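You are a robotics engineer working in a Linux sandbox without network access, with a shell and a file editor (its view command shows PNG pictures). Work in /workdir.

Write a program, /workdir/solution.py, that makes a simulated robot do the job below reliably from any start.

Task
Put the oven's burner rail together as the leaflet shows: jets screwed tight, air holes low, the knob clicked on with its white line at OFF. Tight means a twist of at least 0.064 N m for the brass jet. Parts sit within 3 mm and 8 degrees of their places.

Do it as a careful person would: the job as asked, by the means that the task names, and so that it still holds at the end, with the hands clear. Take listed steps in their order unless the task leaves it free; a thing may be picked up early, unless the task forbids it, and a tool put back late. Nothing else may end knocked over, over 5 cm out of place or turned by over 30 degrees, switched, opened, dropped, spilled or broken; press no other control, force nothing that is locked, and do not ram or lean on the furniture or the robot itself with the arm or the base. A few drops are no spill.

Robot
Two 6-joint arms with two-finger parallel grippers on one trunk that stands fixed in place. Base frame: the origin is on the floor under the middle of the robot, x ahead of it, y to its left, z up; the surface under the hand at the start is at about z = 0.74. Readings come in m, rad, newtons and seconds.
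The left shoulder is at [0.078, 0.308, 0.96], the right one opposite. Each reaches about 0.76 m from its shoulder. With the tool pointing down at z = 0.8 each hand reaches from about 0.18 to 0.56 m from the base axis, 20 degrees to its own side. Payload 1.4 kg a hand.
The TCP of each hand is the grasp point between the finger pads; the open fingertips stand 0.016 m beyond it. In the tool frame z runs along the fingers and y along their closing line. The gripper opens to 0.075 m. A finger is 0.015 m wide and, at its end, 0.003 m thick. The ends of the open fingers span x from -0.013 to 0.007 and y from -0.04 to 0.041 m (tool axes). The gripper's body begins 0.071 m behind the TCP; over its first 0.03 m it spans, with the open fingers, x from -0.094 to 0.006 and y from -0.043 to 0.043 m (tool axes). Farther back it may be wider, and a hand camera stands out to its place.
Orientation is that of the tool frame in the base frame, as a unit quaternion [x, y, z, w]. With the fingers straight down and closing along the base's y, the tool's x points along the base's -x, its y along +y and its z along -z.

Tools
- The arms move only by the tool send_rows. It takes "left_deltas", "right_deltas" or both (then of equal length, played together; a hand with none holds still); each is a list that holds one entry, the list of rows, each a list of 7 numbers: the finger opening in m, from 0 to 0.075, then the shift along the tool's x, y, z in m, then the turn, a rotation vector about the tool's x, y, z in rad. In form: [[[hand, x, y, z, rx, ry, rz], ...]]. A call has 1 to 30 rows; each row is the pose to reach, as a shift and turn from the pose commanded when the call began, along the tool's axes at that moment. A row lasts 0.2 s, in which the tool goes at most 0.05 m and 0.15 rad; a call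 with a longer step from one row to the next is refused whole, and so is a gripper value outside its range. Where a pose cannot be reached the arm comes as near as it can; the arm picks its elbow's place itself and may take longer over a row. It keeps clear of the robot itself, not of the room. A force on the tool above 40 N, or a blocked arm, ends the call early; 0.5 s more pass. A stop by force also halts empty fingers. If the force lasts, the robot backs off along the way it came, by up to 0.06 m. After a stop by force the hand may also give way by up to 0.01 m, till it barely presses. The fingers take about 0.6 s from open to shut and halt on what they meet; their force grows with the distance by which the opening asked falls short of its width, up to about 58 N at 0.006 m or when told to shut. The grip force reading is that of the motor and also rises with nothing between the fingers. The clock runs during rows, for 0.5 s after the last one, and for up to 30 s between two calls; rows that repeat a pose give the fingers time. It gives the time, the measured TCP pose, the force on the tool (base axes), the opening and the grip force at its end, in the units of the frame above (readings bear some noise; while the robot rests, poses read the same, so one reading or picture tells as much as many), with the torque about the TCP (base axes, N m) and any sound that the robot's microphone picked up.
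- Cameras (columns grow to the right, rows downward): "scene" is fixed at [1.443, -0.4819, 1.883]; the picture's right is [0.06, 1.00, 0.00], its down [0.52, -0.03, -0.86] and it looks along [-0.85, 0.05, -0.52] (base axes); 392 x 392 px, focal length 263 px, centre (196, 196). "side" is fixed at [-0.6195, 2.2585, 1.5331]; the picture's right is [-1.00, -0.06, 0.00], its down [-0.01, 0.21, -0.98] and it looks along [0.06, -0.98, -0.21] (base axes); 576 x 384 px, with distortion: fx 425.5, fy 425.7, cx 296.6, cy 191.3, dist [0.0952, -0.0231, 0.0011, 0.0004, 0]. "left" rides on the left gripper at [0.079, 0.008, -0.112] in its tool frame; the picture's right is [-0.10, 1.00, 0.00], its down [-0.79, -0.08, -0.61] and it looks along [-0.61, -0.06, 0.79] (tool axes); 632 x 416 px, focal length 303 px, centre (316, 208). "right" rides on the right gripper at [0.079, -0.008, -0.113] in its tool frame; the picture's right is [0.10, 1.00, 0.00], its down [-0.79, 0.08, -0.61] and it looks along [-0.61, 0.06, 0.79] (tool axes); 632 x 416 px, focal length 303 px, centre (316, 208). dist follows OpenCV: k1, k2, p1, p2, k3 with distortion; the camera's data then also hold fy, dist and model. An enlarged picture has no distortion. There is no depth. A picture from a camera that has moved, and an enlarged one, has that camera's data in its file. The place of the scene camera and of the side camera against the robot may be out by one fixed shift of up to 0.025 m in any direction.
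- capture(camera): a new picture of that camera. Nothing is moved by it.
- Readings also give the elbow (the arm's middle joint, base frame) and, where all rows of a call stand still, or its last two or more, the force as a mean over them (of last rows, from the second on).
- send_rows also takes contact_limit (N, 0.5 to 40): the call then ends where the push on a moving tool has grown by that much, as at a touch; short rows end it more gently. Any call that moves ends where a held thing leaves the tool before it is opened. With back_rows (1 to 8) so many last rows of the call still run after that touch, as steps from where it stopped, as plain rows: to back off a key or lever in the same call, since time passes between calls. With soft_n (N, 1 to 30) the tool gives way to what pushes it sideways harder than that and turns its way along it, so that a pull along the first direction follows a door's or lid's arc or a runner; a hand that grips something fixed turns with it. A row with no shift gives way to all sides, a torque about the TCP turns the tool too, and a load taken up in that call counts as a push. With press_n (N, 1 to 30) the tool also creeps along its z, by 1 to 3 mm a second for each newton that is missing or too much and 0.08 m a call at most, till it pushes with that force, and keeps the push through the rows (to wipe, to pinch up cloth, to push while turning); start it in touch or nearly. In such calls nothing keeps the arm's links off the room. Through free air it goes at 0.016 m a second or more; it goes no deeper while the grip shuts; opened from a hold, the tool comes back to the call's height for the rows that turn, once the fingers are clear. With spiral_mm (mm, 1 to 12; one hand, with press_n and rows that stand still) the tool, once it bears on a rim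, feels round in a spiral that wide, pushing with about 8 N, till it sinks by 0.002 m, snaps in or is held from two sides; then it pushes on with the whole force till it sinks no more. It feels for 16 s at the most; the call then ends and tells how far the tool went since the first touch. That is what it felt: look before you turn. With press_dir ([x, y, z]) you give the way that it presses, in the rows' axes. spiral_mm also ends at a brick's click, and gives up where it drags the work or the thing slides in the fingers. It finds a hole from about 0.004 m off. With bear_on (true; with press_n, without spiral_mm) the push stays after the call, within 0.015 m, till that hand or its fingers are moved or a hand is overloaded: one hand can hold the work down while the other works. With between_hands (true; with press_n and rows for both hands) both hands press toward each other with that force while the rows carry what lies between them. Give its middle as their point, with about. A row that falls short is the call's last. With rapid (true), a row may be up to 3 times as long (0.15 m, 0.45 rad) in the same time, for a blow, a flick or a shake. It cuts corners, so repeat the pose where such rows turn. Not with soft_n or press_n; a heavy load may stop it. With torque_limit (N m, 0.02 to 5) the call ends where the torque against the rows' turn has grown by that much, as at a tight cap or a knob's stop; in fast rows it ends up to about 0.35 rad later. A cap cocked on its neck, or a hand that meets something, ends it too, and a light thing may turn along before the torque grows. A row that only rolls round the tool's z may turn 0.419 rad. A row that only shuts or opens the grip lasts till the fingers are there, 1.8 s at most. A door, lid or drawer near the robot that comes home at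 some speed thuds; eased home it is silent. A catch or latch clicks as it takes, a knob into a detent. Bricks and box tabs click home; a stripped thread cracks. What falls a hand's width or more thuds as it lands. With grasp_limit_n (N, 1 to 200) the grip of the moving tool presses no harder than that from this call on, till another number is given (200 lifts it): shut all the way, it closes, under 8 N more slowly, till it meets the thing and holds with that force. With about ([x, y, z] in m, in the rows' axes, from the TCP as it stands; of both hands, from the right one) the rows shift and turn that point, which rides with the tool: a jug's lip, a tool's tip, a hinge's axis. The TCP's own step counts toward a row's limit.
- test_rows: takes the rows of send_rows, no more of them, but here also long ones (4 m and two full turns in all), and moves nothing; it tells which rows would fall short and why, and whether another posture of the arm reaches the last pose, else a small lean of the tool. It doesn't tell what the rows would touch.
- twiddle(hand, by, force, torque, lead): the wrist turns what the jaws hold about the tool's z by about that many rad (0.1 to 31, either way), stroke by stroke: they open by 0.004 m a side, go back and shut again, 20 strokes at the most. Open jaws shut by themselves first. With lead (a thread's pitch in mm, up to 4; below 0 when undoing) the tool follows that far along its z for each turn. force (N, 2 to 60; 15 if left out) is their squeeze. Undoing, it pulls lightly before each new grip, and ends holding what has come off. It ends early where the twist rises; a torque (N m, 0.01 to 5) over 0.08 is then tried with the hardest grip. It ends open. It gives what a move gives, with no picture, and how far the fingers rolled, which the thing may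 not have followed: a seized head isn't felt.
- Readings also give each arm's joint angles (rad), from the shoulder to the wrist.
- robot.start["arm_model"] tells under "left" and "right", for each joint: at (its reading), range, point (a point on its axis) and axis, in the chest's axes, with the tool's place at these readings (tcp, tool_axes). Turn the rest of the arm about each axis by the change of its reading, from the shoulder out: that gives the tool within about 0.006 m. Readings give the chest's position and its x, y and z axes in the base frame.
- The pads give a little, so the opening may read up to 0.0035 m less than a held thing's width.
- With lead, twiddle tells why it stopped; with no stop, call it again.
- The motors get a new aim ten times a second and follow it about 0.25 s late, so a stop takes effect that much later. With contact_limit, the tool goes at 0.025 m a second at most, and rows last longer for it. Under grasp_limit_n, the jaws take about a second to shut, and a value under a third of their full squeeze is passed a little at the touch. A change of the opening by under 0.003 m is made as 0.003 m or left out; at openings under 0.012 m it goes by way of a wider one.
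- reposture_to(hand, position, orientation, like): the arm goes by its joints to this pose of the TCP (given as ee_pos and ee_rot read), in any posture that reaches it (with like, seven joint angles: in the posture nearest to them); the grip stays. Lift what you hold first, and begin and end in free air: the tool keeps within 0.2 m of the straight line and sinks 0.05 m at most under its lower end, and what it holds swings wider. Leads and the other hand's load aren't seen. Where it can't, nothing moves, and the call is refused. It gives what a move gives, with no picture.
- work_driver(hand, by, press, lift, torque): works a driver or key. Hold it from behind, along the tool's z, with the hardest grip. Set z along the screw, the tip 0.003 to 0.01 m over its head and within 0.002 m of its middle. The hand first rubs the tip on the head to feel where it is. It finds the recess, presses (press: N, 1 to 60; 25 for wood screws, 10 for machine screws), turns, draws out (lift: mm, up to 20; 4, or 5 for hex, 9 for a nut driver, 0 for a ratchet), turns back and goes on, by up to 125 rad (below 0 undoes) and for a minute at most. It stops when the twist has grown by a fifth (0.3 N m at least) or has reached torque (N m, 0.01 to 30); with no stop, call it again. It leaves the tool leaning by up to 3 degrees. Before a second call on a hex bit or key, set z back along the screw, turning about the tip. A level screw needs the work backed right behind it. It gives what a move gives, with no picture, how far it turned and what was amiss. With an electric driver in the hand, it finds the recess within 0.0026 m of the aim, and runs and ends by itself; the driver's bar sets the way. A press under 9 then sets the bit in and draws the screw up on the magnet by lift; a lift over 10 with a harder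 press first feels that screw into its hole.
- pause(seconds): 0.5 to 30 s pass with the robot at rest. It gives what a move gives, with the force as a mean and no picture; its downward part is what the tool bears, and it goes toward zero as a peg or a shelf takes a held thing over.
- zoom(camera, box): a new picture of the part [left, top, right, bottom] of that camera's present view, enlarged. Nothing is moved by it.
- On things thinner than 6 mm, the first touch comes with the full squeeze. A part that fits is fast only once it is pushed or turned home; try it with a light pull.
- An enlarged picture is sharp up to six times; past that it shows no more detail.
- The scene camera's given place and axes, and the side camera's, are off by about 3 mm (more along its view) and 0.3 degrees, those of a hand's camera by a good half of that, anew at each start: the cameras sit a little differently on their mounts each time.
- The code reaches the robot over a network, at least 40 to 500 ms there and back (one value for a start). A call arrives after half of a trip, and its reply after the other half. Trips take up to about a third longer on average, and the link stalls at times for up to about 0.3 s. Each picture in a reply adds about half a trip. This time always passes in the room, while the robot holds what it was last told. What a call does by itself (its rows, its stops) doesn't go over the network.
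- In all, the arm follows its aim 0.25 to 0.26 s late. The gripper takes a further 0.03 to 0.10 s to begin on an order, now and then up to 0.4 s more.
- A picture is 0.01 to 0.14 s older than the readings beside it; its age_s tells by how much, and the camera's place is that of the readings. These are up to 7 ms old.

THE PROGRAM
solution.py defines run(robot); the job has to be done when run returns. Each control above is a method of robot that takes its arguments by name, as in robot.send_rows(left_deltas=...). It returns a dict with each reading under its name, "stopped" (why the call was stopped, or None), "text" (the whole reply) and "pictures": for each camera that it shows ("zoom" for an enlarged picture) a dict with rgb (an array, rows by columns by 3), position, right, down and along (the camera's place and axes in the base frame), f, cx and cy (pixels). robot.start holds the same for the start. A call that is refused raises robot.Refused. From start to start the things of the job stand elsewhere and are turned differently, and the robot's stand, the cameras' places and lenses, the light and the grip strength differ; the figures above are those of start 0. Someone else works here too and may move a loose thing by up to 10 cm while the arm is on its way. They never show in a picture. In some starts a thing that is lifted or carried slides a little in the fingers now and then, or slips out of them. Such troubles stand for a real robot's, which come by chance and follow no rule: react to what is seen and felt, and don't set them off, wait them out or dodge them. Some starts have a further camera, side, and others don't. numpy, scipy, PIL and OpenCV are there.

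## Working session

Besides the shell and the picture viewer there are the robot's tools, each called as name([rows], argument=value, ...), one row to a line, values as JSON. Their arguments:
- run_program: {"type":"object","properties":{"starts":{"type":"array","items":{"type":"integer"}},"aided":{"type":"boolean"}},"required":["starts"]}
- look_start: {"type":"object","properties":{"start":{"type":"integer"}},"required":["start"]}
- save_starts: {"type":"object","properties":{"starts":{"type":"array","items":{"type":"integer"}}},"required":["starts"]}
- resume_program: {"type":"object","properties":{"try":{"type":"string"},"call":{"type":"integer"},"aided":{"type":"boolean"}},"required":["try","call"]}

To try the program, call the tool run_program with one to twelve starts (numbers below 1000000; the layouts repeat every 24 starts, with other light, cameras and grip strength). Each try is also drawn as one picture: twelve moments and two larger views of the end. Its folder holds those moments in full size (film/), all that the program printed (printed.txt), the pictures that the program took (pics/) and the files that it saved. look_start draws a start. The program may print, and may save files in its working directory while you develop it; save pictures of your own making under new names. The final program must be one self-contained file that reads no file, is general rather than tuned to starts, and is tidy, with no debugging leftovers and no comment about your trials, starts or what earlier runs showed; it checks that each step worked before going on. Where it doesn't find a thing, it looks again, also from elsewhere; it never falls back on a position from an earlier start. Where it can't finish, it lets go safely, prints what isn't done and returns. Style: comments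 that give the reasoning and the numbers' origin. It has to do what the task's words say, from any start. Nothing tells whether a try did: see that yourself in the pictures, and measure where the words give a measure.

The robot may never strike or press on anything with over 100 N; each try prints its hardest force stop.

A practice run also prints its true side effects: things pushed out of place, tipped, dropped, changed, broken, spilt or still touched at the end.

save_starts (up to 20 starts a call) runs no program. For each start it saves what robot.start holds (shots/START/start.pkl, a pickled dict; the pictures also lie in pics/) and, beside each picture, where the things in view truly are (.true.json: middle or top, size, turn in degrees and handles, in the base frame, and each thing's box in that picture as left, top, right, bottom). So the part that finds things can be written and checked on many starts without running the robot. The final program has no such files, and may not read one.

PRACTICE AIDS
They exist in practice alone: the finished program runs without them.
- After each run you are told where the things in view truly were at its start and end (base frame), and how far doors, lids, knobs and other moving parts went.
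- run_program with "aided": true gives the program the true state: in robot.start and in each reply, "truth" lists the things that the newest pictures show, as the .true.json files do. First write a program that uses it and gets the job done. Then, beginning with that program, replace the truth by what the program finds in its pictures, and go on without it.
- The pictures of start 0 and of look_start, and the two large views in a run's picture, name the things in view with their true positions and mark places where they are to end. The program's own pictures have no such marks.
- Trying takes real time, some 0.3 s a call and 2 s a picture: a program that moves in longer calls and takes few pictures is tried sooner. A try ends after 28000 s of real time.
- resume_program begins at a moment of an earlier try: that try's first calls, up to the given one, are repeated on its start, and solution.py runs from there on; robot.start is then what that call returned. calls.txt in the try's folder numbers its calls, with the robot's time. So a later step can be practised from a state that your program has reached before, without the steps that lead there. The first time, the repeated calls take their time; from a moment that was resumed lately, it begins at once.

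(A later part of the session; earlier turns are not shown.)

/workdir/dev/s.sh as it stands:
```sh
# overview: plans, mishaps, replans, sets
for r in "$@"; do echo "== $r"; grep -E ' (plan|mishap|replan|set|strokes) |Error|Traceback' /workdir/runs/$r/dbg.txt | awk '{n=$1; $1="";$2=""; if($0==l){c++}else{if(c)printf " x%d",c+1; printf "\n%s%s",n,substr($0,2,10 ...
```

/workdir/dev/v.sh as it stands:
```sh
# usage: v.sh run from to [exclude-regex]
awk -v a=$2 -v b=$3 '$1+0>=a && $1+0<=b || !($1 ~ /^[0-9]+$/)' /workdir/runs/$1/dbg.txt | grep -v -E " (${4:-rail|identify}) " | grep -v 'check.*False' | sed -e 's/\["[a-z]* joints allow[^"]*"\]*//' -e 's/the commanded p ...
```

run_program(starts=[74,75,78,82,85,87,88,90,92,93,94,95], aided=true)

```text
start 74: the program did not end by itself; ended at 1031 s after 408 calls; force stops 0; side effects: none; picture: runs/035_start74/film.png
truly, at the start (base frame, m): burner rail middle [0.517, 0.227, 0.763], turned 94.0 degrees; long mixer tube middle [0.299, 0.429, 0.777], turned 148.0 degrees; large burner head middle [0.29, 0.089, 0.753], turned 145.0 degrees; short mixer tube middle [0.28, 0.488, 0.765], turned 53.0 degrees; small burner head middle [0.482, 0.006, 0.753], turned 94.0 degrees; long mixer tube middle [0.396, 0.255, 0.777], turned -140.0 degrees; large burner head middle [0.358, -0.028, 0.753], turned -64.0 degrees; brass jet middle [0.357, 0.393, 0.749], turned 46.0 degrees; brass jet middle [0.292, 0.342, 0.749], turned -95.0 degrees; brass jet middle [0.291, 0.287, 0.749], turned 46.0 degrees; gas knob middle [0.342, 0.173, 0.753], turned -155.0 degrees; grill bar middle [0.365, 0.655, 0.75], turned -90.0 degrees; leaflet middle [0.709, 0.2, 0.873], turned -91.0 degrees
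truly, at the end (base frame, m): burner rail middle [0.517, 0.227, 0.763], turned 94.0 degrees; long mixer tube middle [0.299, 0.429, 0.777], turned 148.0 degrees; large burner head middle [0.29, 0.089, 0.753], turned 145.0 degrees; short mixer tube middle [0.28, 0.488, 0.765], turned 53.0 degrees; small burner head middle [0.482, 0.006, 0.753], turned 94.0 degrees; long mixer tube middle [0.493, 0.141, 0.815], turned -152.0 degrees; large burner head middle [0.358, -0.028, 0.753], turned -64.0 degrees; gas knob middle [0.342, 0.173, 0.753], turned -155.0 degrees; grill bar middle [0.365, 0.655, 0.75], turned -90.0 degrees; grill bar middle [0.365, 0.705, 0.75], turned -90.0 degrees; grill bar middle [0.365, 0.755, 0.75], turned -90.0 degrees; coal grate middle [0.561, 0.655, 0.751], turned -90.0 degrees; grease cup middle [0.35, 0.85, 0.758], turned -90.0 degrees

start 75: the program ran to its end; ended at 2050 s after 786 calls; force stops 0; side effects: none; picture: runs/035_start75/film.png
truly, at the start (base frame, m): burner rail middle [0.49, 0.123, 0.763], turned -91.0 degrees; long mixer tube middle [0.375, 0.266, 0.777], turned 24.0 degrees; large burner head middle [0.273, -0.064, 0.753], turned -46.0 degrees; short mixer tube middle [0.289, 0.305, 0.765], turned 70.0 degrees; small burner head middle [0.372, 0.171, 0.753], turned -41.0 degrees; long mixer tube middle [0.493, 0.31, 0.777], turned 11.0 degrees; large burner head middle [0.335, -0.164, 0.753], turned -58.0 degrees; brass jet middle [0.292, 0.223, 0.749], turned -121.0 degrees; brass jet middle [0.309, 0.058, 0.749], turned 127.0 degrees; brass jet middle [0.274, 0.169, 0.749], turned 150.0 degrees; gas knob middle [0.381, 0.071, 0.753], turned -152.0 degrees; leaflet middle [0.683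, 0.209, 0.873], turned -94.0 degrees; grill bar middle [0.365, 0.555, 0.75], turned -90.0 degrees; grill bar middle [0.365, 0.605, 0.75], turned -90.0 degrees
truly, at the end (base frame, m): burner rail middle [0.49, 0.123, 0.763], turned -91.0 degrees; long mixer tube middle [0.519, 0.037, 0.815], turned 28.0 degrees; large burner head middle [0.52, 0.037, 0.854], turned -152.0 degrees; short mixer tube middle [0.519, 0.123, 0.803], turned 144.0 degrees; small burner head middle [0.519, 0.123, 0.829], turned -72.0 degrees; long mixer tube middle [0.521, 0.207, 0.815], turned -5.0 degrees; large burner head middle [0.522, 0.207, 0.854], turned -45.0 degrees; brass jet middle [0.522, 0.207, 0.789], turned 92.0 degrees; gas knob middle [0.453, 0.081, 0.783], turned -91.0 degrees; grill bar middle [0.365, 0.555, 0.75], turned -90.0 degrees; grill bar middle [0.365, 0.605, 0.75], turned -90.0 degrees; grill bar middle [0.365, 0.655, 0.75], turned -90.0 degrees; grease cup middle [0.35, 0.75, 0.758], turned -90.0 degrees; coal grate middle [0.561, 0.555, 0.751], turned -90.0 degrees; grease gutter middle [0.285, 0.85, 0.748], turned -90.0 degrees
The burner rail is put together.
mishaps 5 wall 3543

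start 78: the program ran to its end; ended at 2108 s after 754 calls; force stops 0; side effects: none; picture: runs/035_start78/film.png
truly, at the start (base frame, m): burner rail middle [0.553, 0.085, 0.763], turned -91.0 degrees; long mixer tube middle [0.524, 0.318, 0.777], turned 119.0 degrees; large burner head middle [0.38, 0.235, 0.753], turned -130.0 degrees; short mixer tube middle [0.395, 0.139, 0.765], turned -15.0 degrees; small burner head middle [0.592, -0.161, 0.753], turned -30.0 degrees; long mixer tube middle [0.409, 0.375, 0.777], turned 156.0 degrees; large burner head middle [0.454, -0.129, 0.753], turned 150.0 degrees; brass jet middle [0.378, 0.04, 0.749], turned -166.0 degrees; brass jet middle [0.433, -0.027, 0.749], turned -152.0 degrees; brass jet middle [0.351, -0.005, 0.749], turned -97.0 degrees; gas knob middle [0.329, -0.149, 0.753], turned 129.0 degrees; grill bar middle [0.415, 0.505, 0.75], turned -90.0 degrees
truly, at the end (base frame, m): burner rail middle [0.553, 0.085, 0.763], turned -92.0 degrees; long mixer tube middle [0.585, 0.169, 0.815], turned 102.0 degrees; large burner head middle [0.581, 0.0, 0.854], turned -176.0 degrees; short mixer tube middle [0.582, 0.084, 0.803], turned -17.0 degrees; small burner head middle [0.582, 0.083, 0.829], turned -1.0 degrees; long mixer tube middle [0.58, -0.001, 0.815], turned 162.0 degrees; large burner head middle [0.585, 0.169, 0.854], turned 178.0 degrees; brass jet middle [0.581, -0.001, 0.789], turned 92.0 degrees; brass jet middle [0.583, 0.084, 0.789], turned 150.0 degrees; gas knob middle [0.516, 0.043, 0.783], turned -91.0 degrees; grill bar middle [0.415, 0.505, 0.75], turned -90.0 degrees; grill bar middle [0.415, 0.555, 0.75], turned -90.0 degrees; grill bar middle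 [0.415, 0.605, 0.75], turned -90.0 degrees; grease cup middle [0.4, 0.7, 0.758], turned -90.0 degrees; grease gutter middle [0.335, 0.8, 0.748], turned -90.0 degrees; coal grate middle [0.611, 0.505, 0.751], turned -90.0 degrees
The burner rail is put together.
mishaps 0 wall 3484

start 82: the program ran to its end; ended at 1707 s after 719 calls; force stops 0; side effects: none; picture: runs/035_start82/film.png
truly, at the start (base frame, m): burner rail middle [0.53, 0.13, 0.763], turned -90.0 degrees; long mixer tube middle [0.319, 0.34, 0.777], turned -18.0 degrees; large burner head middle [0.356, -0.1, 0.753], turned 54.0 degrees; short mixer tube middle [0.376, 0.349, 0.765], turned 109.0 degrees; small burner head middle [0.353, 0.155, 0.753], turned 133.0 degrees; long mixer tube middle [0.629, 0.136, 0.777], turned 60.0 degrees; large burner head middle [0.424, -0.202, 0.753], turned -108.0 degrees; brass jet middle [0.422, 0.266, 0.749], turned -119.0 degrees; brass jet middle [0.424, 0.218, 0.749], turned -157.0 degrees; brass jet middle [0.419, 0.144, 0.749], turned -92.0 degrees; gas knob middle [0.392, 0.069, 0.753], turned 165.0 degrees; grill bar middle [0.415, 0.555, 0.75], turned -90.0 degrees
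truly, at the end (base frame, m): burner rail middle [0.53, 0.13, 0.763], turned -90.0 degrees; long mixer tube middle [0.56, 0.215, 0.815], turned -140.0 degrees; large burner head middle [0.559, 0.215, 0.854], turned 100.0 degrees; short mixer tube middle [0.559, 0.13, 0.803], turned 48.0 degrees; small burner head middle [0.558, 0.129, 0.829], turned 105.0 degrees; long mixer tube middle [0.56, 0.045, 0.815], turned 15.0 degrees; large burner head middle [0.559, 0.045, 0.854], turned -77.0 degrees; brass jet middle [0.56, 0.215, 0.789], turned 2.0 degrees; gas knob middle [0.494, 0.087, 0.783], turned -90.0 degrees; grill bar middle [0.415, 0.555, 0.75], turned -90.0 degrees; grill bar middle [0.415, 0.605, 0.75], turned -90.0 degrees; grill bar middle [0.415, 0.655, 0.75], turned -90.0 degrees; grease cup middle [0.4, 0.75, 0.758], turned -90.0 degrees; grease gutter middle [0.335, 0.85, 0.748], turned -90.0 degrees; coal grate middle [0.611, 0.555, 0.751], turned -90.0 degrees
The burner rail is put together.
mishaps 1 wall 2911

start 85: the program ran to its end; ended at 2068 s after 719 calls; force stops 0; side effects: none; picture: runs/035_start85/film.png
truly, at the start (base frame, m): burner rail middle [0.561, 0.132, 0.763], turned -85.0 degrees; long mixer tube middle [0.514, 0.392, 0.777], turned -172.0 degrees; large burner head middle [0.498, -0.112, 0.753], turned 1.0 degrees; short mixer tube middle [0.36, 0.267, 0.765], turned 45.0 degrees; small burner head middle [0.386, 0.078, 0.753], turned -116.0 degrees; long mixer tube middle [0.375, 0.458, 0.777], turned -14.0 degrees; large burner head middle [0.414, -0.053, 0.753], turned -10.0 degrees; brass jet middle [0.406, 0.328, 0.749], turned -1.0 degrees; brass jet middle [0.325, 0.209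, 0.749], turned 58.0 degrees; brass jet middle [0.42, 0.238, 0.749], turned -169.0 degrees; gas knob middle [0.353, 0.141, 0.753], turned -176.0 degrees
truly, at the end (base frame, m): burner rail middle [0.561, 0.132, 0.763], turned -85.0 degrees; long mixer tube middle [0.598, 0.05, 0.815], turned 146.0 degrees; large burner head middle [0.599, 0.05, 0.854], turned 21.0 degrees; short mixer tube middle [0.59, 0.134, 0.803], turned 7.0 degrees; small burner head middle [0.589, 0.134, 0.829], turned -51.0 degrees; long mixer tube middle [0.583, 0.219, 0.815], turned -10.0 degrees; large burner head middle [0.582, 0.22, 0.854], turned 70.0 degrees; brass jet middle [0.591, 0.135, 0.789], turned -56.0 degrees; brass jet middle [0.599, 0.05, 0.789], turned 152.0 degrees; brass jet middle [0.583, 0.219, 0.789], turned 158.0 degrees; gas knob middle [0.529, 0.086, 0.783], turned -84.0 degrees; grill bar middle [0.415, 0.605, 0.75], turned -90.0 degrees; grill bar middle [0.415, 0.655, 0.75], turned -90.0 degrees; grill bar middle [0.415, 0.705, 0.75], turned -90.0 degrees; grease cup middle [0.4, 0.8, 0.758], turned -90.0 degrees
truly, parts that move: mailer tuck flap turns from 90 (shut) to 0 (open) degrees: -0 at the start, -0 to -0 on the way, -0 at the end
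The burner rail is put together.
mishaps 2 wall 3322

start 87: the program ran to its end; ended at 1871 s after 714 calls; force stops 0; side effects: none; picture: runs/035_start87/film.png
truly, at the start (base frame, m): burner rail middle [0.562, 0.027, 0.763], turned -84.0 degrees; long mixer tube middle [0.307, 0.118, 0.777], turned 69.0 degrees; large burner head middle [0.431, -0.128, 0.753], turned -15.0 degrees; short mixer tube middle [0.452, 0.406, 0.765], turned -29.0 degrees; small burner head middle [0.593, -0.198, 0.753], turned 78.0 degrees; long mixer tube middle [0.354, 0.263, 0.777], turned -16.0 degrees; large burner head middle [0.351, -0.003, 0.753], turned -143.0 degrees; brass jet middle [0.506, 0.261, 0.749], turned 56.0 degrees; brass jet middle [0.424, 0.073, 0.749], turned 89.0 degrees; brass jet middle [0.448, -0.006, 0.749], turned -151.0 degrees; gas knob middle [0.342, -0.108, 0.753], turned -37.0 degrees
truly, at the end (base frame, m): burner rail middle [0.562, 0.027, 0.763], turned -84.0 degrees; long mixer tube middle [0.582, 0.114, 0.815], turned 137.0 degrees; large burner head middle [0.583, 0.114, 0.854], turned -10.0 degrees; short mixer tube middle [0.591, 0.029, 0.803], turned -65.0 degrees; small burner head middle [0.592, 0.03, 0.829], turned 97.0 degrees; long mixer tube middle [0.6, -0.055, 0.815], turned -86.0 degrees; large burner head middle [0.6, -0.055, 0.854], turned 132.0 degrees; gas knob middle [0.53, -0.02, 0.783], turned -84.0 degrees; grill bar middle [0.415, 0.505, 0.75], turned -90.0 degrees; grill bar middle [0.415, 0.555, 0.75], turned -90.0 degrees; grill bar middle [0.415, 0.605, 0.75], turned -90.0 degrees; grease cup middle [0.4, 0.7, 0.758], turned -90.0 degrees; grease gutter middle [0.335,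 0.8, 0.748], turned -90.0 degrees; coal grate middle [0.611, 0.505, 0.751], turned -90.0 degrees
The burner rail is put together.
mishaps 0 wall 3014

start 88: the program ran to its end; ended at 1850 s after 740 calls; force stops 0; side effects: none; picture: runs/035_start88/film.png
truly, at the start (base frame, m): burner rail middle [0.598, 0.145, 0.763], turned -91.0 degrees; long mixer tube middle [0.536, 0.427, 0.777], turned -12.0 degrees; large burner head middle [0.423, -0.071, 0.753], turned 120.0 degrees; short mixer tube middle [0.481, 0.379, 0.765], turned 78.0 degrees; small burner head middle [0.486, 0.287, 0.753], turned -84.0 degrees; long mixer tube middle [0.598, 0.354, 0.777], turned 175.0 degrees; large burner head middle [0.633, -0.064, 0.753], turned 96.0 degrees; brass jet middle [0.44, 0.459, 0.749], turned 66.0 degrees; brass jet middle [0.471, 0.214, 0.749], turned 18.0 degrees; brass jet middle [0.406, 0.246, 0.749], turned 179.0 degrees; gas knob middle [0.427, 0.066, 0.753], turned -156.0 degrees; grill bar middle [0.465, 0.605, 0.75], turned -90.0 degrees; grill bar middle [0.465, 0.655, 0.75], turned -90.0 degrees; grill bar middle [0.465, 0.705, 0.75], turned -90.0 degrees; grease cup middle [0.45, 0.8, 0.758], turned -90.0 degrees
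truly, at the end (base frame, m): burner rail middle [0.597, 0.145, 0.763], turned -91.0 degrees; long mixer tube middle [0.628, 0.229, 0.815], turned -30.0 degrees; large burner head middle [0.627, 0.229, 0.854], turned 178.0 degrees; short mixer tube middle [0.627, 0.144, 0.803], turned 48.0 degrees; small burner head middle [0.627, 0.143, 0.829], turned -84.0 degrees; long mixer tube middle [0.626, 0.059, 0.815], turned 155.0 degrees; large burner head middle [0.626, 0.059, 0.854], turned -161.0 degrees; brass jet middle [0.626, 0.059, 0.789], turned 142.0 degrees; gas knob middle [0.56, 0.103, 0.783], turned -91.0 degrees; grill bar middle [0.465, 0.605, 0.75], turned -90.0 degrees; grill bar middle [0.465, 0.655, 0.75], turned -90.0 degrees; grill bar middle [0.465, 0.705, 0.75], turned -90.0 degrees; grease cup middle [0.45, 0.8, 0.758], turned -90.0 degrees
The burner rail is put together.
mishaps 1 wall 3116

start 90: the program ran to its end; ended at 1974 s after 889 calls; force stops 0; side effects: none; picture: runs/035_start90/film.png
truly, at the start (base frame, m): burner rail middle [0.501, 0.023, 0.763], turned -96.0 degrees; long mixer tube middle [0.367, 0.266, 0.777], turned 160.0 degrees; large burner head middle [0.369, 0.088, 0.753], turned 104.0 degrees; short mixer tube middle [0.333, 0.158, 0.765], turned -8.0 degrees; small burner head middle [0.378, -0.299, 0.753], turned 170.0 degrees; long mixer tube middle [0.355, 0.337, 0.777], turned 144.0 degrees; large burner head middle [0.302, -0.2, 0.753], turned -172.0 degrees; brass jet middle [0.29, 0.17, 0.749], turned -40.0 degrees; brass jet middle [0.276, 0.047, 0.749], turned -39.0 degrees; brass jet middle [0.383, -0.034, 0.749], turned -59.0 degrees; gas knob middle [0.308, -0.024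, 0.753], turned 66.0 degrees
truly, at the end (base frame, m): burner rail middle [0.501, 0.024, 0.763], turned -96.0 degrees; long mixer tube middle [0.54, 0.105, 0.815], turned -174.0 degrees; large burner head middle [0.54, 0.105, 0.854], turned 82.0 degrees; short mixer tube middle [0.531, 0.02, 0.803], turned -109.0 degrees; small burner head middle [0.378, -0.299, 0.753], turned 170.0 degrees; long mixer tube middle [0.522, -0.065, 0.815], turned 166.0 degrees; large burner head middle [0.302, -0.2, 0.753], turned -172.0 degrees; brass jet middle [0.522, -0.065, 0.789], turned -47.0 degrees; brass jet middle [0.531, 0.02, 0.789], turned -81.0 degrees; brass jet middle [0.54, 0.104, 0.789], turned -52.0 degrees; gas knob middle [0.308, -0.024, 0.753], turned 66.0 degrees; grill bar middle [0.365, 0.505, 0.75], turned -90.0 degrees; grill bar middle [0.365, 0.455, 0.75], turned -90.0 degrees; grill bar middle [0.365, 0.555, 0.75], turned -90.0 degrees; grease cup middle [0.35, 0.65, 0.758], turned -90.0 degrees; grease gutter middle [0.285, 0.75, 0.748], turned -90.0 degrees
Stopped: no way was found. Not done: middle burner head, last burner head, knob.
mishaps 3 wall 3127

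start 92: the program ran to its end; ended at 1669 s after 654 calls; force stops 0; side effects: none; picture: runs/035_start92/film.png
truly, at the start (base frame, m): burner rail middle [0.544, 0.191, 0.763], turned -100.0 degrees; long mixer tube middle [0.311, 0.154, 0.777], turned 64.0 degrees; large burner head middle [0.383, 0.078, 0.753], turned -161.0 degrees; short mixer tube middle [0.344, 0.309, 0.765], turned -25.0 degrees; small burner head middle [0.325, -0.07, 0.753], turned 80.0 degrees; long mixer tube middle [0.527, 0.453, 0.777], turned 28.0 degrees; large burner head middle [0.463, -0.026, 0.753], turned -131.0 degrees; brass jet middle [0.409, 0.361, 0.749], turned -82.0 degrees; brass jet middle [0.475, 0.374, 0.749], turned -120.0 degrees; brass jet middle [0.428, 0.218, 0.749], turned 78.0 degrees; gas knob middle [0.402, 0.164, 0.753], turned 159.0 degrees; grill bar middle [0.415, 0.655, 0.75], turned -90.0 degrees; leaflet middle [0.764, 0.151, 0.873], turned -91.0 degrees
truly, at the end (base frame, m): burner rail middle [0.544, 0.191, 0.763], turned -100.0 degrees; long mixer tube middle [0.558, 0.101, 0.815], turned 12.0 degrees; large burner head middle [0.59, 0.268, 0.854], turned -142.0 degrees; short mixer tube middle [0.573, 0.185, 0.803], turned 23.0 degrees; small burner head middle [0.572, 0.185, 0.829], turned -171.0 degrees; long mixer tube middle [0.589, 0.268, 0.815], turned 4.0 degrees; large burner head middle [0.558, 0.101, 0.854], turned -112.0 degrees; brass jet middle [0.589, 0.268, 0.789], turned 170.0 degrees; gas knob middle [0.501, 0.155, 0.783], turned -100.0 degrees; grill bar middle [0.415, 0.655, 0.75], turned -90.0 degrees; grill bar middle [0.415, 0.705, 0.75], turned -90.0 degrees; grill bar middle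 [0.415, 0.755, 0.75], turned -90.0 degrees; grease cup middle [0.4, 0.85, 0.758], turned -90.0 degrees
The burner rail is put together.
mishaps 0 wall 2954

start 93: the program ran to its end; ended at 1887 s after 731 calls; force stops 0; side effects: none; picture: runs/035_start93/film.png
truly, at the start (base frame, m): burner rail middle [0.507, 0.074, 0.763], turned 95.0 degrees; long mixer tube middle [0.404, 0.341, 0.777], turned 128.0 degrees; large burner head middle [0.369, -0.081, 0.753], turned 116.0 degrees; short mixer tube middle [0.333, 0.341, 0.765], turned 87.0 degrees; small burner head middle [0.572, -0.146, 0.753], turned 61.0 degrees; long mixer tube middle [0.311, 0.29, 0.777], turned -19.0 degrees; large burner head middle [0.308, 0.062, 0.753], turned 140.0 degrees; brass jet middle [0.502, 0.256, 0.749], turned 92.0 degrees; brass jet middle [0.366, 0.159, 0.749], turned -154.0 degrees; brass jet middle [0.401, 0.081, 0.749], turned -39.0 degrees; gas knob middle [0.292, -0.023, 0.753], turned 47.0 degrees; grill bar middle [0.365, 0.505, 0.75], turned -90.0 degrees; leaflet middle [0.71, 0.113, 0.873], turned -89.0 degrees; grill bar middle [0.365, 0.555, 0.75], turned -90.0 degrees; coal grate middle [0.561, 0.505, 0.751], turned -90.0 degrees
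truly, at the end (base frame, m): burner rail middle [0.507, 0.074, 0.763], turned 95.0 degrees; long mixer tube middle [0.484, -0.013, 0.815], turned 93.0 degrees; large burner head middle [0.485, -0.013, 0.854], turned 105.0 degrees; short mixer tube middle [0.476, 0.071, 0.803], turned 22.0 degrees; small burner head middle [0.477, 0.071, 0.829], turned 111.0 degrees; long mixer tube middle [0.469, 0.156, 0.815], turned 59.0 degrees; large burner head middle [0.469, 0.156, 0.854], turned -111.0 degrees; brass jet middle [0.484, -0.013, 0.789], turned 111.0 degrees; gas knob middle [0.539, 0.12, 0.783], turned 95.0 degrees; grill bar middle [0.365, 0.505, 0.75], turned -90.0 degrees; grill bar middle [0.365, 0.555, 0.75], turned -90.0 degrees; grill bar middle [0.365, 0.605, 0.75], turned -90.0 degrees; grease cup middle [0.35, 0.7, 0.758], turned -90.0 degrees; grease gutter middle [0.285, 0.8, 0.748], turned -90.0 degrees; coal grate middle [0.561, 0.505, 0.751], turned -90.0 degrees; table grill middle [0.501, 0.8, 0.792], turned -90.0 degrees
truly, parts that move: mailer tuck flap turns from 90 (shut) to 0 (open) degrees: -0 at the start, -0 to -0 on the way, -0 at the end
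The burner rail is put together.
mishaps 0 wall 3050

start 94: the program ran to its end; ended at 1428 s after 575 calls; force stops 1, the hardest at 40 N; side effects: ob tube1 is still touched; picture: runs/035_start94/film.png
truly, at the start (base frame, m): burner rail middle [0.549, 0.167, 0.763], turned -87.0 degrees; long mixer tube middle [0.378, 0.473, 0.777], turned 163.0 degrees; large burner head middle [0.571, -0.085, 0.753], turned 50.0 degrees; short mixer tube middle [0.405, 0.338, 0.765], turned 57.0 degrees; small burner head middle [0.381, -0.138, 0.753], turned -119.0 degrees; long mixer tube middle [0.434, 0.22, 0.777], turned -95.0 degrees; large burner head middle [0.422, -0.021, 0.753], turned 158.0 degrees; brass jet middle [0.35, 0.136, 0.749], turned 169.0 degrees; brass jet middle [0.446, 0.162, 0.749], turned 20.0 degrees; brass jet middle [0.399, 0.176, 0.749], turned 100.0 degrees; gas knob middle [0.418, 0.077, 0.753], turned -172.0 degrees; grill bar middle [0.415, 0.555, 0.75], turned -90.0 degrees; leaflet middle [0.743, 0.197, 0.873], turned -88.0 degrees; grill bar middle [0.415, 0.605, 0.75], turned -90.0 degrees
truly, at the end (base frame, m): burner rail middle [0.549, 0.167, 0.763], turned -86.0 degrees; long mixer tube middle [0.378, 0.473, 0.777], turned 163.0 degrees; large burner head middle [0.571, -0.085, 0.753], turned 50.0 degrees; short mixer tube middle [0.579, 0.169, 0.831], turned -116.0 degrees; small burner head middle [0.381, -0.138, 0.753], turned -119.0 degrees; long mixer tube middle [0.573, 0.253, 0.815], turned -91.0 degrees; large burner head middle [0.422, -0.021, 0.753], turned 158.0 degrees; brass jet middle [0.584, 0.084, 0.789], turned 141.0 degrees; brass jet middle [0.579, 0.169, 0.789],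 turned -129.0 degrees; gas knob middle [0.418, 0.077, 0.753], turned -172.0 degrees; leaflet middle [0.743, 0.197, 0.873], turned -88.0 degrees; coal grate middle [0.611, 0.555, 0.751], turned -90.0 degrees; grill bar middle [0.415, 0.555, 0.75], turned -90.0 degrees
halt at 575
mishaps 10 wall 2382

start 95: the program did not end by itself; ended at 1368 s after 503 calls; force stops 0; side effects: none; picture: runs/035_start95/film.png
truly, at the start (base frame, m): burner rail middle [0.488, 0.224, 0.763], turned -73.0 degrees; long mixer tube middle [0.58, 0.436, 0.777], turned 61.0 degrees; large burner head middle [0.296, 0.019, 0.753], turned -82.0 degrees; short mixer tube middle [0.38, 0.492, 0.765], turned -130.0 degrees; small burner head middle [0.303, -0.071, 0.753], turned -146.0 degrees; long mixer tube middle [0.276, 0.352, 0.777], turned 40.0 degrees; large burner head middle [0.521, -0.021, 0.753], turned 7.0 degrees; brass jet middle [0.338, 0.33, 0.749], turned -139.0 degrees; brass jet middle [0.304, 0.24, 0.749], turned -20.0 degrees; brass jet middle [0.349, 0.282, 0.749], turned 150.0 degrees; gas knob middle [0.304, 0.105, 0.753], turned -3.0 degrees; leaflet middle [0.713, 0.203, 0.873], turned -91.0 degrees; grill bar middle [0.365, 0.655, 0.75], turned -90.0 degrees
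truly, at the end (base frame, m): burner rail middle [0.487, 0.224, 0.763], turned -73.0 degrees; long mixer tube middle [0.493, 0.314, 0.815], turned 77.0 degrees; large burner head middle [0.296, 0.019, 0.753], turned -82.0 degrees; short mixer tube middle [0.38, 0.492, 0.765], turned -130.0 degrees; small burner head middle [0.303, -0.071, 0.753], turned -146.0 degrees; long mixer tube middle [0.276, 0.352, 0.777], turned 40.0 degrees; large burner head middle [0.521, -0.021, 0.753], turned 7.0 degrees; gas knob middle [0.304, 0.105, 0.753], turned -3.0 degrees; grill bar middle [0.365, 0.655, 0.75], turned -90.0 degrees; grill bar middle [0.365, 0.705, 0.75], turned -90.0 degrees; coal grate middle [0.561, 0.655, 0.751], turned -90.0 degrees; grill bar middle [0.365, 0.755, 0.75], turned -90.0 degrees; grease cup middle [0.35, 0.85, 0.758], turned -90.0 degrees; leaflet middle [0.713, 0.203, 0.873], turned -91.0 degrees
```

```bash
cd /workdir; for s in 74 95; do ls runs/035_start$s; tail -5 runs/035_start$s/printed.txt | cut -c1-200; tail -4 runs/035_start$s/calls.txt; done; for s in 75 82 85 88 90 94; do echo "== $s"; grep -E ' (mishap|replan) ' runs/035_start$s/dbg.txt | cut -c1-170; done
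```

```text
calls.txt
film
film.png
pics
printed.txt
solution.py
405 1026.2 s zoom
406 1029.6 s send_rows
407 1030.8 s pause
408 1031.0 s capture
calls.txt
film
film.png
pics
printed.txt
solution.py
500 1360.9 s zoom
501 1366.1 s send_rows
502 1367.5 s pause
503 1367.9 s capture
== 75
312 822s mishap the arm fell short
318 853s mishap the arm fell short
324 880s mishap the arm fell short
330 910s mishap the arm fell short
585 1572s mishap the hand doesn't come to its place
== 82
481 1193s mishap the middle mixer tube may be the wrong way round
== 85
107 260s mishap the first jet doesn't show from where it is to be turned
116 279s mishap the first jet doesn't show from where it is to be turned
178 504s replan [-0.  0. -0.] [-0.   0.  -0.1]
== 88
601 1522s mishap stopped in row 4 (left hand): the held thing left the tool; the commanded pose is now the measured one
== 90
57 87s replan [0. 0. 0.] [0. 0. 0.]
138 293s mishap the first jet doesn't show from where it is to be turned
276 645s mishap the middle jet doesn't show from where it is to be turned
635 1553s replan [0. 0. 0.] [0. 0. 0.]
646 1573s replan [0. 0. 0.] [0. 0. 0.]
654 1585s replan [0. 0. 0.] [0. 0. 0.]
662 1600s replan [0. 0. 0.] [0. 0. 0.]
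670 1615s replan [0. 0. 0.] [0. 0. 0.]
681 1635s replan [0. 0. 0.] [0. 0. 0.]
689 1646s replan [0. 0. 0.] [0. 0. 0.]
697 1659s replan [0. 0. 0.] [0. 0. 0.]
705 1672s replan [0. 0. 0.] [0. 0. 0.]
713 1684s replan [0. 0. 0.] [0. 0. 0.]
724 1704s replan [0. 0. 0.] [0. 0. 0.]
732 1717s replan [0. 0. 0.] [0. 0. 0.]
740 1733s replan [0. 0. 0.] [0. 0. 0.]
748 1745s replan [0. 0. 0.] [0. 0. 0.]
756 1757s replan [0. 0. 0.] [0. 0. 0.]
764 1769s replan [0. 0. 0.] [0. 0. 0.]
772 1782s replan [0. 0. 0.] [0. 0. 0.]
780 1795s replan [0. 0. 0.] [0. 0. 0.]
788 1808s replan [0. 0. 0.] [0. 0. 0.]
796 1822s replan [0. 0. 0.] [0. 0. 0.]
807 1843s replan [0. 0. 0.] [0. 0. 0.]
815 1855s replan [0. 0. 0.] [0. 0. 0.]
823 1867s replan [0. 0. 0.] [0. 0. 0.]
831 1880s replan [0. 0. 0.] [0. 0. 0.]
839 1892s replan [0. 0. 0.] [0. 0. 0.]
847 1904s replan [0. 0. 0.] [0. 0. 0.]
855 1919s replan [0. 0. 0.] [0. 0. 0.]
863 1931s replan [0. 0. 0.] [0. 0. 0.]
871 1944s replan [0. 0. 0.] [0. 0. 0.]
879 1956s replan [0. 0. 0.] [0. 0. 0.]
887 1968s replan [0. 0. 0.] [0. 0. 0.]
887 1968s mishap no way was found
== 94
413 1123s mishap stopped in row 4 (left hand): the force on the tool passed its limit at 40 N (the readings are from after the stop); the commanded pose is now the measur
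500 1302s mishap stopped in row 12 (left hand): the held thing left the tool; the commanded pose is now the measured one
506 1308s mishap no hand can get at the short mixer tube
511 1314s mishap no hand can get at the short mixer tube
516 1321s mishap no hand can get at the short mixer tube
521 1328s mishap no hand can get at the short mixer tube
526 1334s mishap no hand can get at the short mixer tube
531 1340s mishap no hand can get at the short mixer tube
536 1347s mishap no hand can get at the short mixer tube
575 1427s mishap the middle mixer tube may be the wrong way round
```

```bash
cd /workdir; T=36 sh dev/s.sh 035_start90; W=150 sh dev/v.sh 035_start94 500 575 'vote'
```

```text
== 035_start90
748 replan [0. 0. 0.] [0. 0. 0.]
752 plan L smbuhe [354,651,766] az45 t28 w42
756 replan [0. 0. 0.] [0. 0. 0.]
760 plan L smbuhe [354,651,766] az45 t28 w42
764 replan [0. 0. 0.] [0. 0. 0.]
768 plan L smbuhe [354,651,767] az45 t28 w42
772 replan [0. 0. 0.] [0. 0. 0.]
776 plan L smbuhe [354,651,766] az45 t28 w42
780 replan [0. 0. 0.] [0. 0. 0.]
784 plan L smbuhe [354,651,766] az45 t28 w42
788 replan [0. 0. 0.] [0. 0. 0.]
792 plan L smbuhe [354,651,767] az45 t28 w42
796 replan [0. 0. 0.] [0. 0. 0.]
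800 plan L smbuhe [354,651,767] az45 t28 w42
807 replan [0. 0. 0.] [0. 0. 0.]
811 plan L smbuhe [354,650,766] az45 t28 w42
815 replan [0. 0. 0.] [0. 0. 0.]
819 plan L smbuhe [354,651,767] az45 t28 w42
823 replan [0. 0. 0.] [0. 0. 0.]
827 plan L smbuhe [354,651,767] az45 t28 w42
831 replan [0. 0. 0.] [0. 0. 0.]
835 plan L smbuhe [354,651,766] az45 t28 w42
839 replan [0. 0. 0.] [0. 0. 0.]
843 plan L smbuhe [354,651,766] az45 t28 w42
847 replan [0. 0. 0.] [0. 0. 0.]
851 plan L smbuhe [354,651,766] az45 t28 w42
855 replan [0. 0. 0.] [0. 0. 0.]
859 plan L smbuhe [354,651,767] az45 t28 w42
863 replan [0. 0. 0.] [0. 0. 0.]
867 plan L smbuhe [354,651,766] az45 t28 w42
871 replan [0. 0. 0.] [0. 0. 0.]
875 plan L smbuhe [354,651,766] az45 t28 w42
879 replan [0. 0. 0.] [0. 0. 0.]
883 plan L smbuhe [354,651,766] az45 t28 w42
887 replan [0. 0. 0.] [0. 0. 0.]
887 mishap no way was found
500 1302s mishap stopped in row 12 (left hand): the held thing left the tool; 
505 1308s rail 0.88 n177
506 1308s identify shmitu 0.64 n141 [539.8,271.5,763.3] el1  true[499.0,276.0,763.0] y27 t90
506 1308s mishap no hand can get at the short mixer tube
510 1314s rail 0.88 n182
511 1314s identify shmitu 0.63 n138 [541.9,273.4,762.4] el1  true[499.0,276.0,763.0] y27 t90
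511 1314s mishap no hand can get at the short mixer tube
515 1321s rail 0.88 n185
516 1321s identify shmitu 0.60 n139 [539.4,273.5,763.7] el1  true[499.0,276.0,763.0] y27 t90
516 1321s mishap no hand can get at the short mixer tube
520 1328s rail 0.90 n182
521 1328s identify shmitu 0.63 n138 [542.0,273.2,762.9] el1  true[499.0,276.0,763.0] y27 t90
521 1328s mishap no hand can get at the short mixer tube
525 1334s rail 0.89 n185
526 1334s identify shmitu 0.61 n139 [539.7,273.2,763.6] el1  true[499.0,276.0,763.0] y27 t90
526 1334s mishap no hand can get at the short mixer tube
530 1340s rail 0.89 n182
531 1340s identify shmitu 0.60 n138 [540.2,273.3,762.7] el1  true[499.0,276.0,763.0] y27 t90
531 1340s mishap no hand can get at the short mixer tube
535 1347s rail 0.88 n182
536 1347s identify shmitu 0.63 n134 [543.1,273.3,760.8] el1  true[499.0,276.0,763.0] y27 t90
536 1347s mishap no hand can get at the short mixer tube
540 1354s rail 0.88 n183
541 1354s identify shmitu 0.70 n141 [505.7,273.5,762.6] el0  true[499.0,276.0,763.0] y27 t90
541 1354s plan left shmitu [497.1,291.2,769.6] az116 t-45 w25
544 1359s check shmitu 0.63 n169 [506.0,272.0,763.0] el0 (True,) true[499.0,276.0,763.0] y27 t90
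547 1364s check shmitu 0.81 n161 [506.0,272.0,762.6] el1 (True,) true[499.0,276.0,763.0] y27 t90
550 1371s check shmitu 0.69 n171 [505.0,273.2,763.9] el2 (True,) true[499.0,276.0,763.0] y27 t90
553 1379s check shmitu 0.84 n171 [505.5,271.1,763.4] el-0 (True,) true[499.0,276.0,763.0] y27 t90
553 1379s plan left shmitu [497.1,288.8,770.3] az115 t-45 w25
556 1385s rail 0.95 n121
558 1392s settle [-0.4,-0.3,-0.2] w0.15 op42
559 1392s check shmitu 0.73 n162 [504.8,272.6,762.7] el0 (True,) true[499.0,276.0,763.0] y27 t90
561 1398s settle [-0.6,0.5,-0.7] w0.23 op42
562 1401s grip 23.6 32.9
567 1413s hold 0.83 change [-0.3,1.8,-0.1] [-0.1,0.1,0.1] at [27.3,1.6,36.5]
569 1419s settle [0.6,-1.2,1.0] w0.47 op24
571 1419s hold 0.73 change [0.0,-0.0,0.1] [-0.0,0.2,0.0] at [27.3,1.5,36.6]
571 1419s rail 0.88 n179
571 1419s base 0.72 [0.2,-0.4,-0.1] [-0.2,0.1,-0.0]
573 1427s settle [-1.3,-0.1,-1.1] w0.54 op24
575 1427s hold 0.75 change [0.0,0.1,0.1] [-0.1,0.3,0.1] at [27.4,1.6,36.7]
575 1427s rail 0.86 n241
575 1427s base 0.69 [0.3,0.2,-0.1] [-0.1,-0.0,-0.0]
575 1427s mishap the middle mixer tube may be the wrong way round
```

```bash
cd /workdir; free -m; dmesg 2>/dev/null | tail -5; cat /sys/fs/cgroup/memory.max /sys/fs/cgroup/memory.events /sys/fs/cgroup/memory.peak 2>/dev/null; ls -la --time-style=full-iso runs/035_start74 runs/035_start95 runs/035_start94 | cut -c30-; ls runs/035_start74/pics | tail -4; ls runs/035_start95/pics | tail -3; grep identify runs/035_start90/dbg.txt | cut -c1-130
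```

```text
               total        used        free      shared  buff/cache   available
Mem:            3984         368        3383          13         467        3615
Swap:              0           0           0


4096 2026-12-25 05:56:47.797627415 +0000 .
4096 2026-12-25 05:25:19.993558417 +0000 ..
8140 1970-01-01 00:00:00.000000000 +0000 calls.txt
4096 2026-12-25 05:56:47.761627414 +0000 film
8266 1970-01-01 00:00:00.000000000 +0000 film.png
2288 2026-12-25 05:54:05.853990936 +0000 pics
   0 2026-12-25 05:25:18.428832658 +0000 printed.txt
4027 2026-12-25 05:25:17.911518449 +0000 solution.py



  4096 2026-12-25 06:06:06.077647820 +0000 .
  4096 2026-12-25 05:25:19.993558417 +0000 ..
 11674 1970-01-01 00:00:00.000000000 +0000 calls.txt
 25321 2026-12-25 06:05:03.720091424 +0000 dbg.txt
  4096 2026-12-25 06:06:05.977647816 +0000 film
198604 1970-01-01 00:00:00.000000000 +0000 film.png
477636 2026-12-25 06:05:03.713645540 +0000 fits.pkl
995220 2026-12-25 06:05:03.681645539 +0000 log.pkl
 12288 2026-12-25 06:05:01.821645471 +0000 pics
    33 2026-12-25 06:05:03.720091424 +0000 printed.txt
104027 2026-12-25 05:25:19.997508105 +0000 solution.py



4096 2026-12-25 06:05:17.825646056 +0000 .
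4096 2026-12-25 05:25:19.993558417 +0000 ..
0172 1970-01-01 00:00:00.000000000 +0000 calls.txt
4096 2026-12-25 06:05:17.781646054 +0000 film
6649 1970-01-01 00:00:00.000000000 +0000 film.png
2288 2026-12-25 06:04:32.037644382 +0000 pics
   0 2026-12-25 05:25:17.601558330 +0000 printed.txt
4027 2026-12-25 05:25:17.060069290 +0000 solution.py
456_zoom.json
456_zoom.png
459_left.json
459_left.png
557_zoom.png
561_left.json
561_left.png
5 8s identify brje 0.51 n39 [391.5,-31.2,749.8] el0  true[383.0,-34.0,749.0] y-59 t90
6 8s identify labuhe 0.94 n71 [375.3,83.2,751.8] el90  true[369.0,88.0,753.0] y104 t0
7 8s identify labuhe 0.23 n154 [435.2,475.8,755.5] el89  true[369.0,88.0,753.0] y104 t0
8 8s identify labuhe 0.22 n116 [435.1,520.8,755.3] el89  true[369.0,88.0,753.0] y104 t0
12 13s identify labuhe 0.15 n178 [740.7,288.2,751.9] el90  true[369.0,88.0,753.0] y104 t0
16 18s identify shmitu 0.69 n122 [331.5,157.9,768.2] el90  true[333.0,158.0,765.0] y-8 t0
17 18s identify lomitu 0.75 n151 [353.1,335.0,781.4] el90  true[355.0,337.0,777.0] y144 t0
18 18s identify lomitu 0.79 n150 [365.4,264.6,779.7] el90  true[367.0,266.0,777.0] y160 t0
19 18s identify gakn 0.46 n70 [730.1,202.4,755.6] el90  true[308.0,-24.0,753.0] y66 t0
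20 18s identify brje 0.64 n38 [288.6,169.0,749.8] el0  true[290.0,170.0,749.0] y-40 t90
24 22s identify gakn 0.84 n131 [306.0,-25.2,753.7] el89  true[308.0,-24.0,753.0] y66 t0
25 22s identify brje 0.66 n82 [274.8,44.5,749.0] el0  true[276.0,47.0,749.0] y-39 t90
26 22s identify brje 0.59 n41 [357.5,644.5,751.7] el1  true[290.0,170.0,749.0] y-40 t90
27 22s identify brje 0.84 n53 [382.8,-37.2,747.7] el-0  true[383.0,-34.0,749.0] y-59 t90
28 22s identify labuhe 0.11 n96 [237.6,461.6,754.8] el90  true[369.0,88.0,753.0] y104 t0
29 22s identify labuhe 0.25 n113 [509.0,382.6,753.1] el90  true[369.0,88.0,753.0] y104 t0
33 29s identify smbuhe 0.54 n159 [357.9,656.5,751.0] el89  true[378.0,-299.0,753.0] y170 t0
42 42s identify labuhe 0.22 n104 [587.4,356.2,750.9] el89  true[369.0,88.0,753.0] y104 t0
47 47s identify labuhe 0.17 n109 [432.1,-363.7,755.7] el90  true[302.0,-200.0,753.0] y-172 t0
51 51s identify labuhe 0.93 n143 [301.7,-201.0,751.6] el90  true[302.0,-200.0,753.0] y-172 t0
57 87s identify brje 0.78 n74 [371.4,-90.2,750.0] el-0  true[373.0,-88.0,749.0] y-70 t90
639 1559s identify smbuhe 0.58 n149 [357.3,653.7,753.0] el89  true[378.0,-299.0,753.0] y170 t0
650 1578s identify smbuhe 0.57 n149 [357.6,654.1,752.4] el89  true[378.0,-299.0,753.0] y170 t0
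658 1591s identify smbuhe 0.60 n147 [357.1,654.4,752.3] el89  true[378.0,-299.0,753.0] y170 t0
666 1606s identify smbuhe 0.60 n149 [357.1,654.5,752.5] el89  true[378.0,-299.0,753.0] y170 t0
674 1621s identify smbuhe 0.58 n149 [357.4,654.3,752.8] el89  true[378.0,-299.0,753.0] y170 t0
685 1640s identify smbuhe 0.59 n149 [357.7,654.1,752.4] el89  true[378.0,-299.0,753.0] y170 t0
693 1653s identify smbuhe 0.59 n149 [357.3,654.0,752.4] el89  true[378.0,-299.0,753.0] y170 t0
701 1665s identify smbuhe 0.58 n149 [357.4,654.2,752.4] el89  true[378.0,-299.0,753.0] y170 t0
709 1677s identify smbuhe 0.58 n149 [357.4,654.1,752.9] el89  true[378.0,-299.0,753.0] y170 t0
717 1690s identify smbuhe 0.60 n149 [357.4,654.4,752.6] el89  true[378.0,-299.0,753.0] y170 t0
728 1709s identify smbuhe 0.60 n149 [357.5,654.2,752.4] el89  true[378.0,-299.0,753.0] y170 t0
736 1723s identify smbuhe 0.58 n148 [357.9,653.8,752.3] el89  true[378.0,-299.0,753.0] y170 t0
744 1738s identify smbuhe 0.59 n148 [357.6,654.0,752.6] el89  true[378.0,-299.0,753.0] y170 t0
752 1751s identify smbuhe 0.60 n149 [357.2,654.8,752.5] el89  true[378.0,-299.0,753.0] y170 t0
760 1763s identify smbuhe 0.60 n146 [357.2,654.4,752.3] el89  true[378.0,-299.0,753.0] y170 t0
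768 1775s identify smbuhe 0.59 n149 [357.3,654.2,752.9] el89  true[378.0,-299.0,753.0] y170 t0
776 1788s identify smbuhe 0.59 n147 [357.2,654.4,752.3] el89  true[378.0,-299.0,753.0] y170 t0
784 1801s identify smbuhe 0.58 n146 [356.9,654.3,752.5] el89  true[378.0,-299.0,753.0] y170 t0
792 1814s identify smbuhe 0.60 n149 [357.0,654.5,752.7] el89  true[378.0,-299.0,753.0] y170 t0
800 1828s identify smbuhe 0.57 n149 [357.6,654.1,753.0] el90  true[378.0,-299.0,753.0] y170 t0
811 1849s identify smbuhe 0.57 n146 [357.3,653.9,752.6] el89  true[378.0,-299.0,753.0] y170 t0
819 1861s identify smbuhe 0.59 n149 [357.0,654.5,752.9] el89  true[378.0,-299.0,753.0] y170 t0
827 1873s identify smbuhe 0.58 n147 [356.9,654.6,752.7] el89  true[378.0,-299.0,753.0] y170 t0
835 1885s identify smbuhe 0.58 n146 [357.0,654.1,752.6] el89  true[378.0,-299.0,753.0] y170 t0
843 1898s identify smbuhe 0.57 n149 [357.2,654.6,752.6] el89  true[378.0,-299.0,753.0] y170 t0
851 1912s identify smbuhe 0.60 n148 [357.2,654.5,752.5] el89  true[378.0,-299.0,753.0] y170 t0
859 1925s identify smbuhe 0.59 n149 [357.2,654.3,752.8] el89  true[378.0,-299.0,753.0] y170 t0
867 1937s identify smbuhe 0.58 n149 [357.2,654.5,752.5] el89  true[378.0,-299.0,753.0] y170 t0
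875 1949s identify smbuhe 0.56 n148 [357.2,654.4,752.4] el89  true[378.0,-299.0,753.0] y170 t0
883 1962s identify smbuhe 0.60 n149 [357.2,654.4,752.3] el89  true[378.0,-299.0,753.0] y170 t0
```

```bash
cd /workdir; cat > dev/t23.py <<'EOF'
import re,sys,glob,collections,numpy as np
D=collections.defaultdict(list)
for f in sorted(sum((glob.glob('/workdir/runs/%s_*/dbg.txt'%r) for r in sys.argv[1:]),[])):
    seen=set()
    for l in open(f):
        m=re.match(r'(\d+) \d+s (identify|check) (\w+) (-?[\d.]+) n(\d+) (\[.*?\]) el(-?\d+) (\S*) true(\[.*?\]) y\S+ t(\d+)',l)
        if not m: continue
        p,t=np.array(eval(m[6])),np.array(eval(m[9])); ok=np.linalg.norm(p-t)<22
        kind=m[2] if m[2]=='identify' else 'close' if 'True' in m[8] else 'far'
        key=(kind,m[3],ok,tuple(np.round(p/30)))
        if not ok and key in seen: continue
        seen.add(key); D[kind,m[3],ok].append((float(m[4]),int(m[5]),f.split('/')[-2][-2:]+':'+m[1]))
for kind in('identify','close','far'):
  for s in('brje','lomitu','shmitu','labuhe','smbuhe','gakn'):
    T=sorted(D[kind,s,True]); F=sorted(D[kind,s,False])[::-1]
    if T: print(kind,s,'true n%d'%len(T),'low',[x[0] for x in T[:6]],'med',T[len(T)//2][0],'| false n%d'%len(F),[x for x in F[:5] if x[0]>0.42])
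EOF
python3 dev/t23.py 032 035 | tr -d "'"
```

```text
identify brje true n54 low [0.4, 0.51, 0.53, 0.6, 0.62, 0.63] med 0.72 | false n1 [(0.59, 41, 90:26)]
identify lomitu true n35 low [0.39, 0.52, 0.68, 0.72, 0.75, 0.75] med 0.79 | false n7 [(0.49, 49, 65:636), (0.46, 79, 65:629), (0.46, 78, 65:628)]
identify shmitu true n17 low [0.69, 0.7, 0.73, 0.74, 0.75, 0.77] med 0.81 | false n2 [(0.64, 141, 94:506)]
identify labuhe true n32 low [0.14, 0.85, 0.86, 0.86, 0.86, 0.87] med 0.92 | false n41 [(0.89, 176, 65:11)]
identify smbuhe true n15 low [0.8, 0.8, 0.81, 0.82, 0.82, 0.82] med 0.83 | false n3 [(0.79, 165, 78:11), (0.54, 159, 90:33), (0.49, 160, 57:28)]
identify gakn true n16 low [0.75, 0.78, 0.81, 0.82, 0.82, 0.82] med 0.86 | false n2 [(0.46, 70, 90:19)]
close brje true n197 low [0.33, 0.52, 0.55, 0.59, 0.62, 0.63] med 0.76 | false n2 []
close lomitu true n66 low [0.58, 0.63, 0.67, 0.69, 0.69, 0.7] med 0.8 | false n1 []
close shmitu true n60 low [0.62, 0.62, 0.63, 0.64, 0.67, 0.67] med 0.75 | false n0 []
close labuhe true n31 low [0.7, 0.7, 0.72, 0.73, 0.73, 0.74] med 0.82 | false n0 []
close smbuhe true n15 low [0.7, 0.71, 0.72, 0.73, 0.73, 0.74] med 0.77 | false n1 [(0.44, 174, 90:635)]
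close gakn true n17 low [0.72, 0.82, 0.82, 0.83, 0.86, 0.86] med 0.87 | false n0 []
far brje true n181 low [0.0, 0.42, 0.44, 0.47, 0.5, 0.53] med 0.7 | false n2 []
far lomitu true n94 low [0.51, 0.53, 0.54, 0.55, 0.56, 0.57] med 0.76 | false n0 []
far shmitu true n54 low [0.48, 0.5, 0.51, 0.53, 0.59, 0.59] med 0.74 | false n0 []
far labuhe true n106 low [0.77, 0.77, 0.78, 0.78, 0.79, 0.79] med 0.87 | false n0 []
far smbuhe true n62 low [0.54, 0.58, 0.61, 0.64, 0.65, 0.65] med 0.77 | false n1 []
far gakn true n86 low [0.54, 0.54, 0.55, 0.59, 0.62, 0.63] med 0.78 | false n0 []
```

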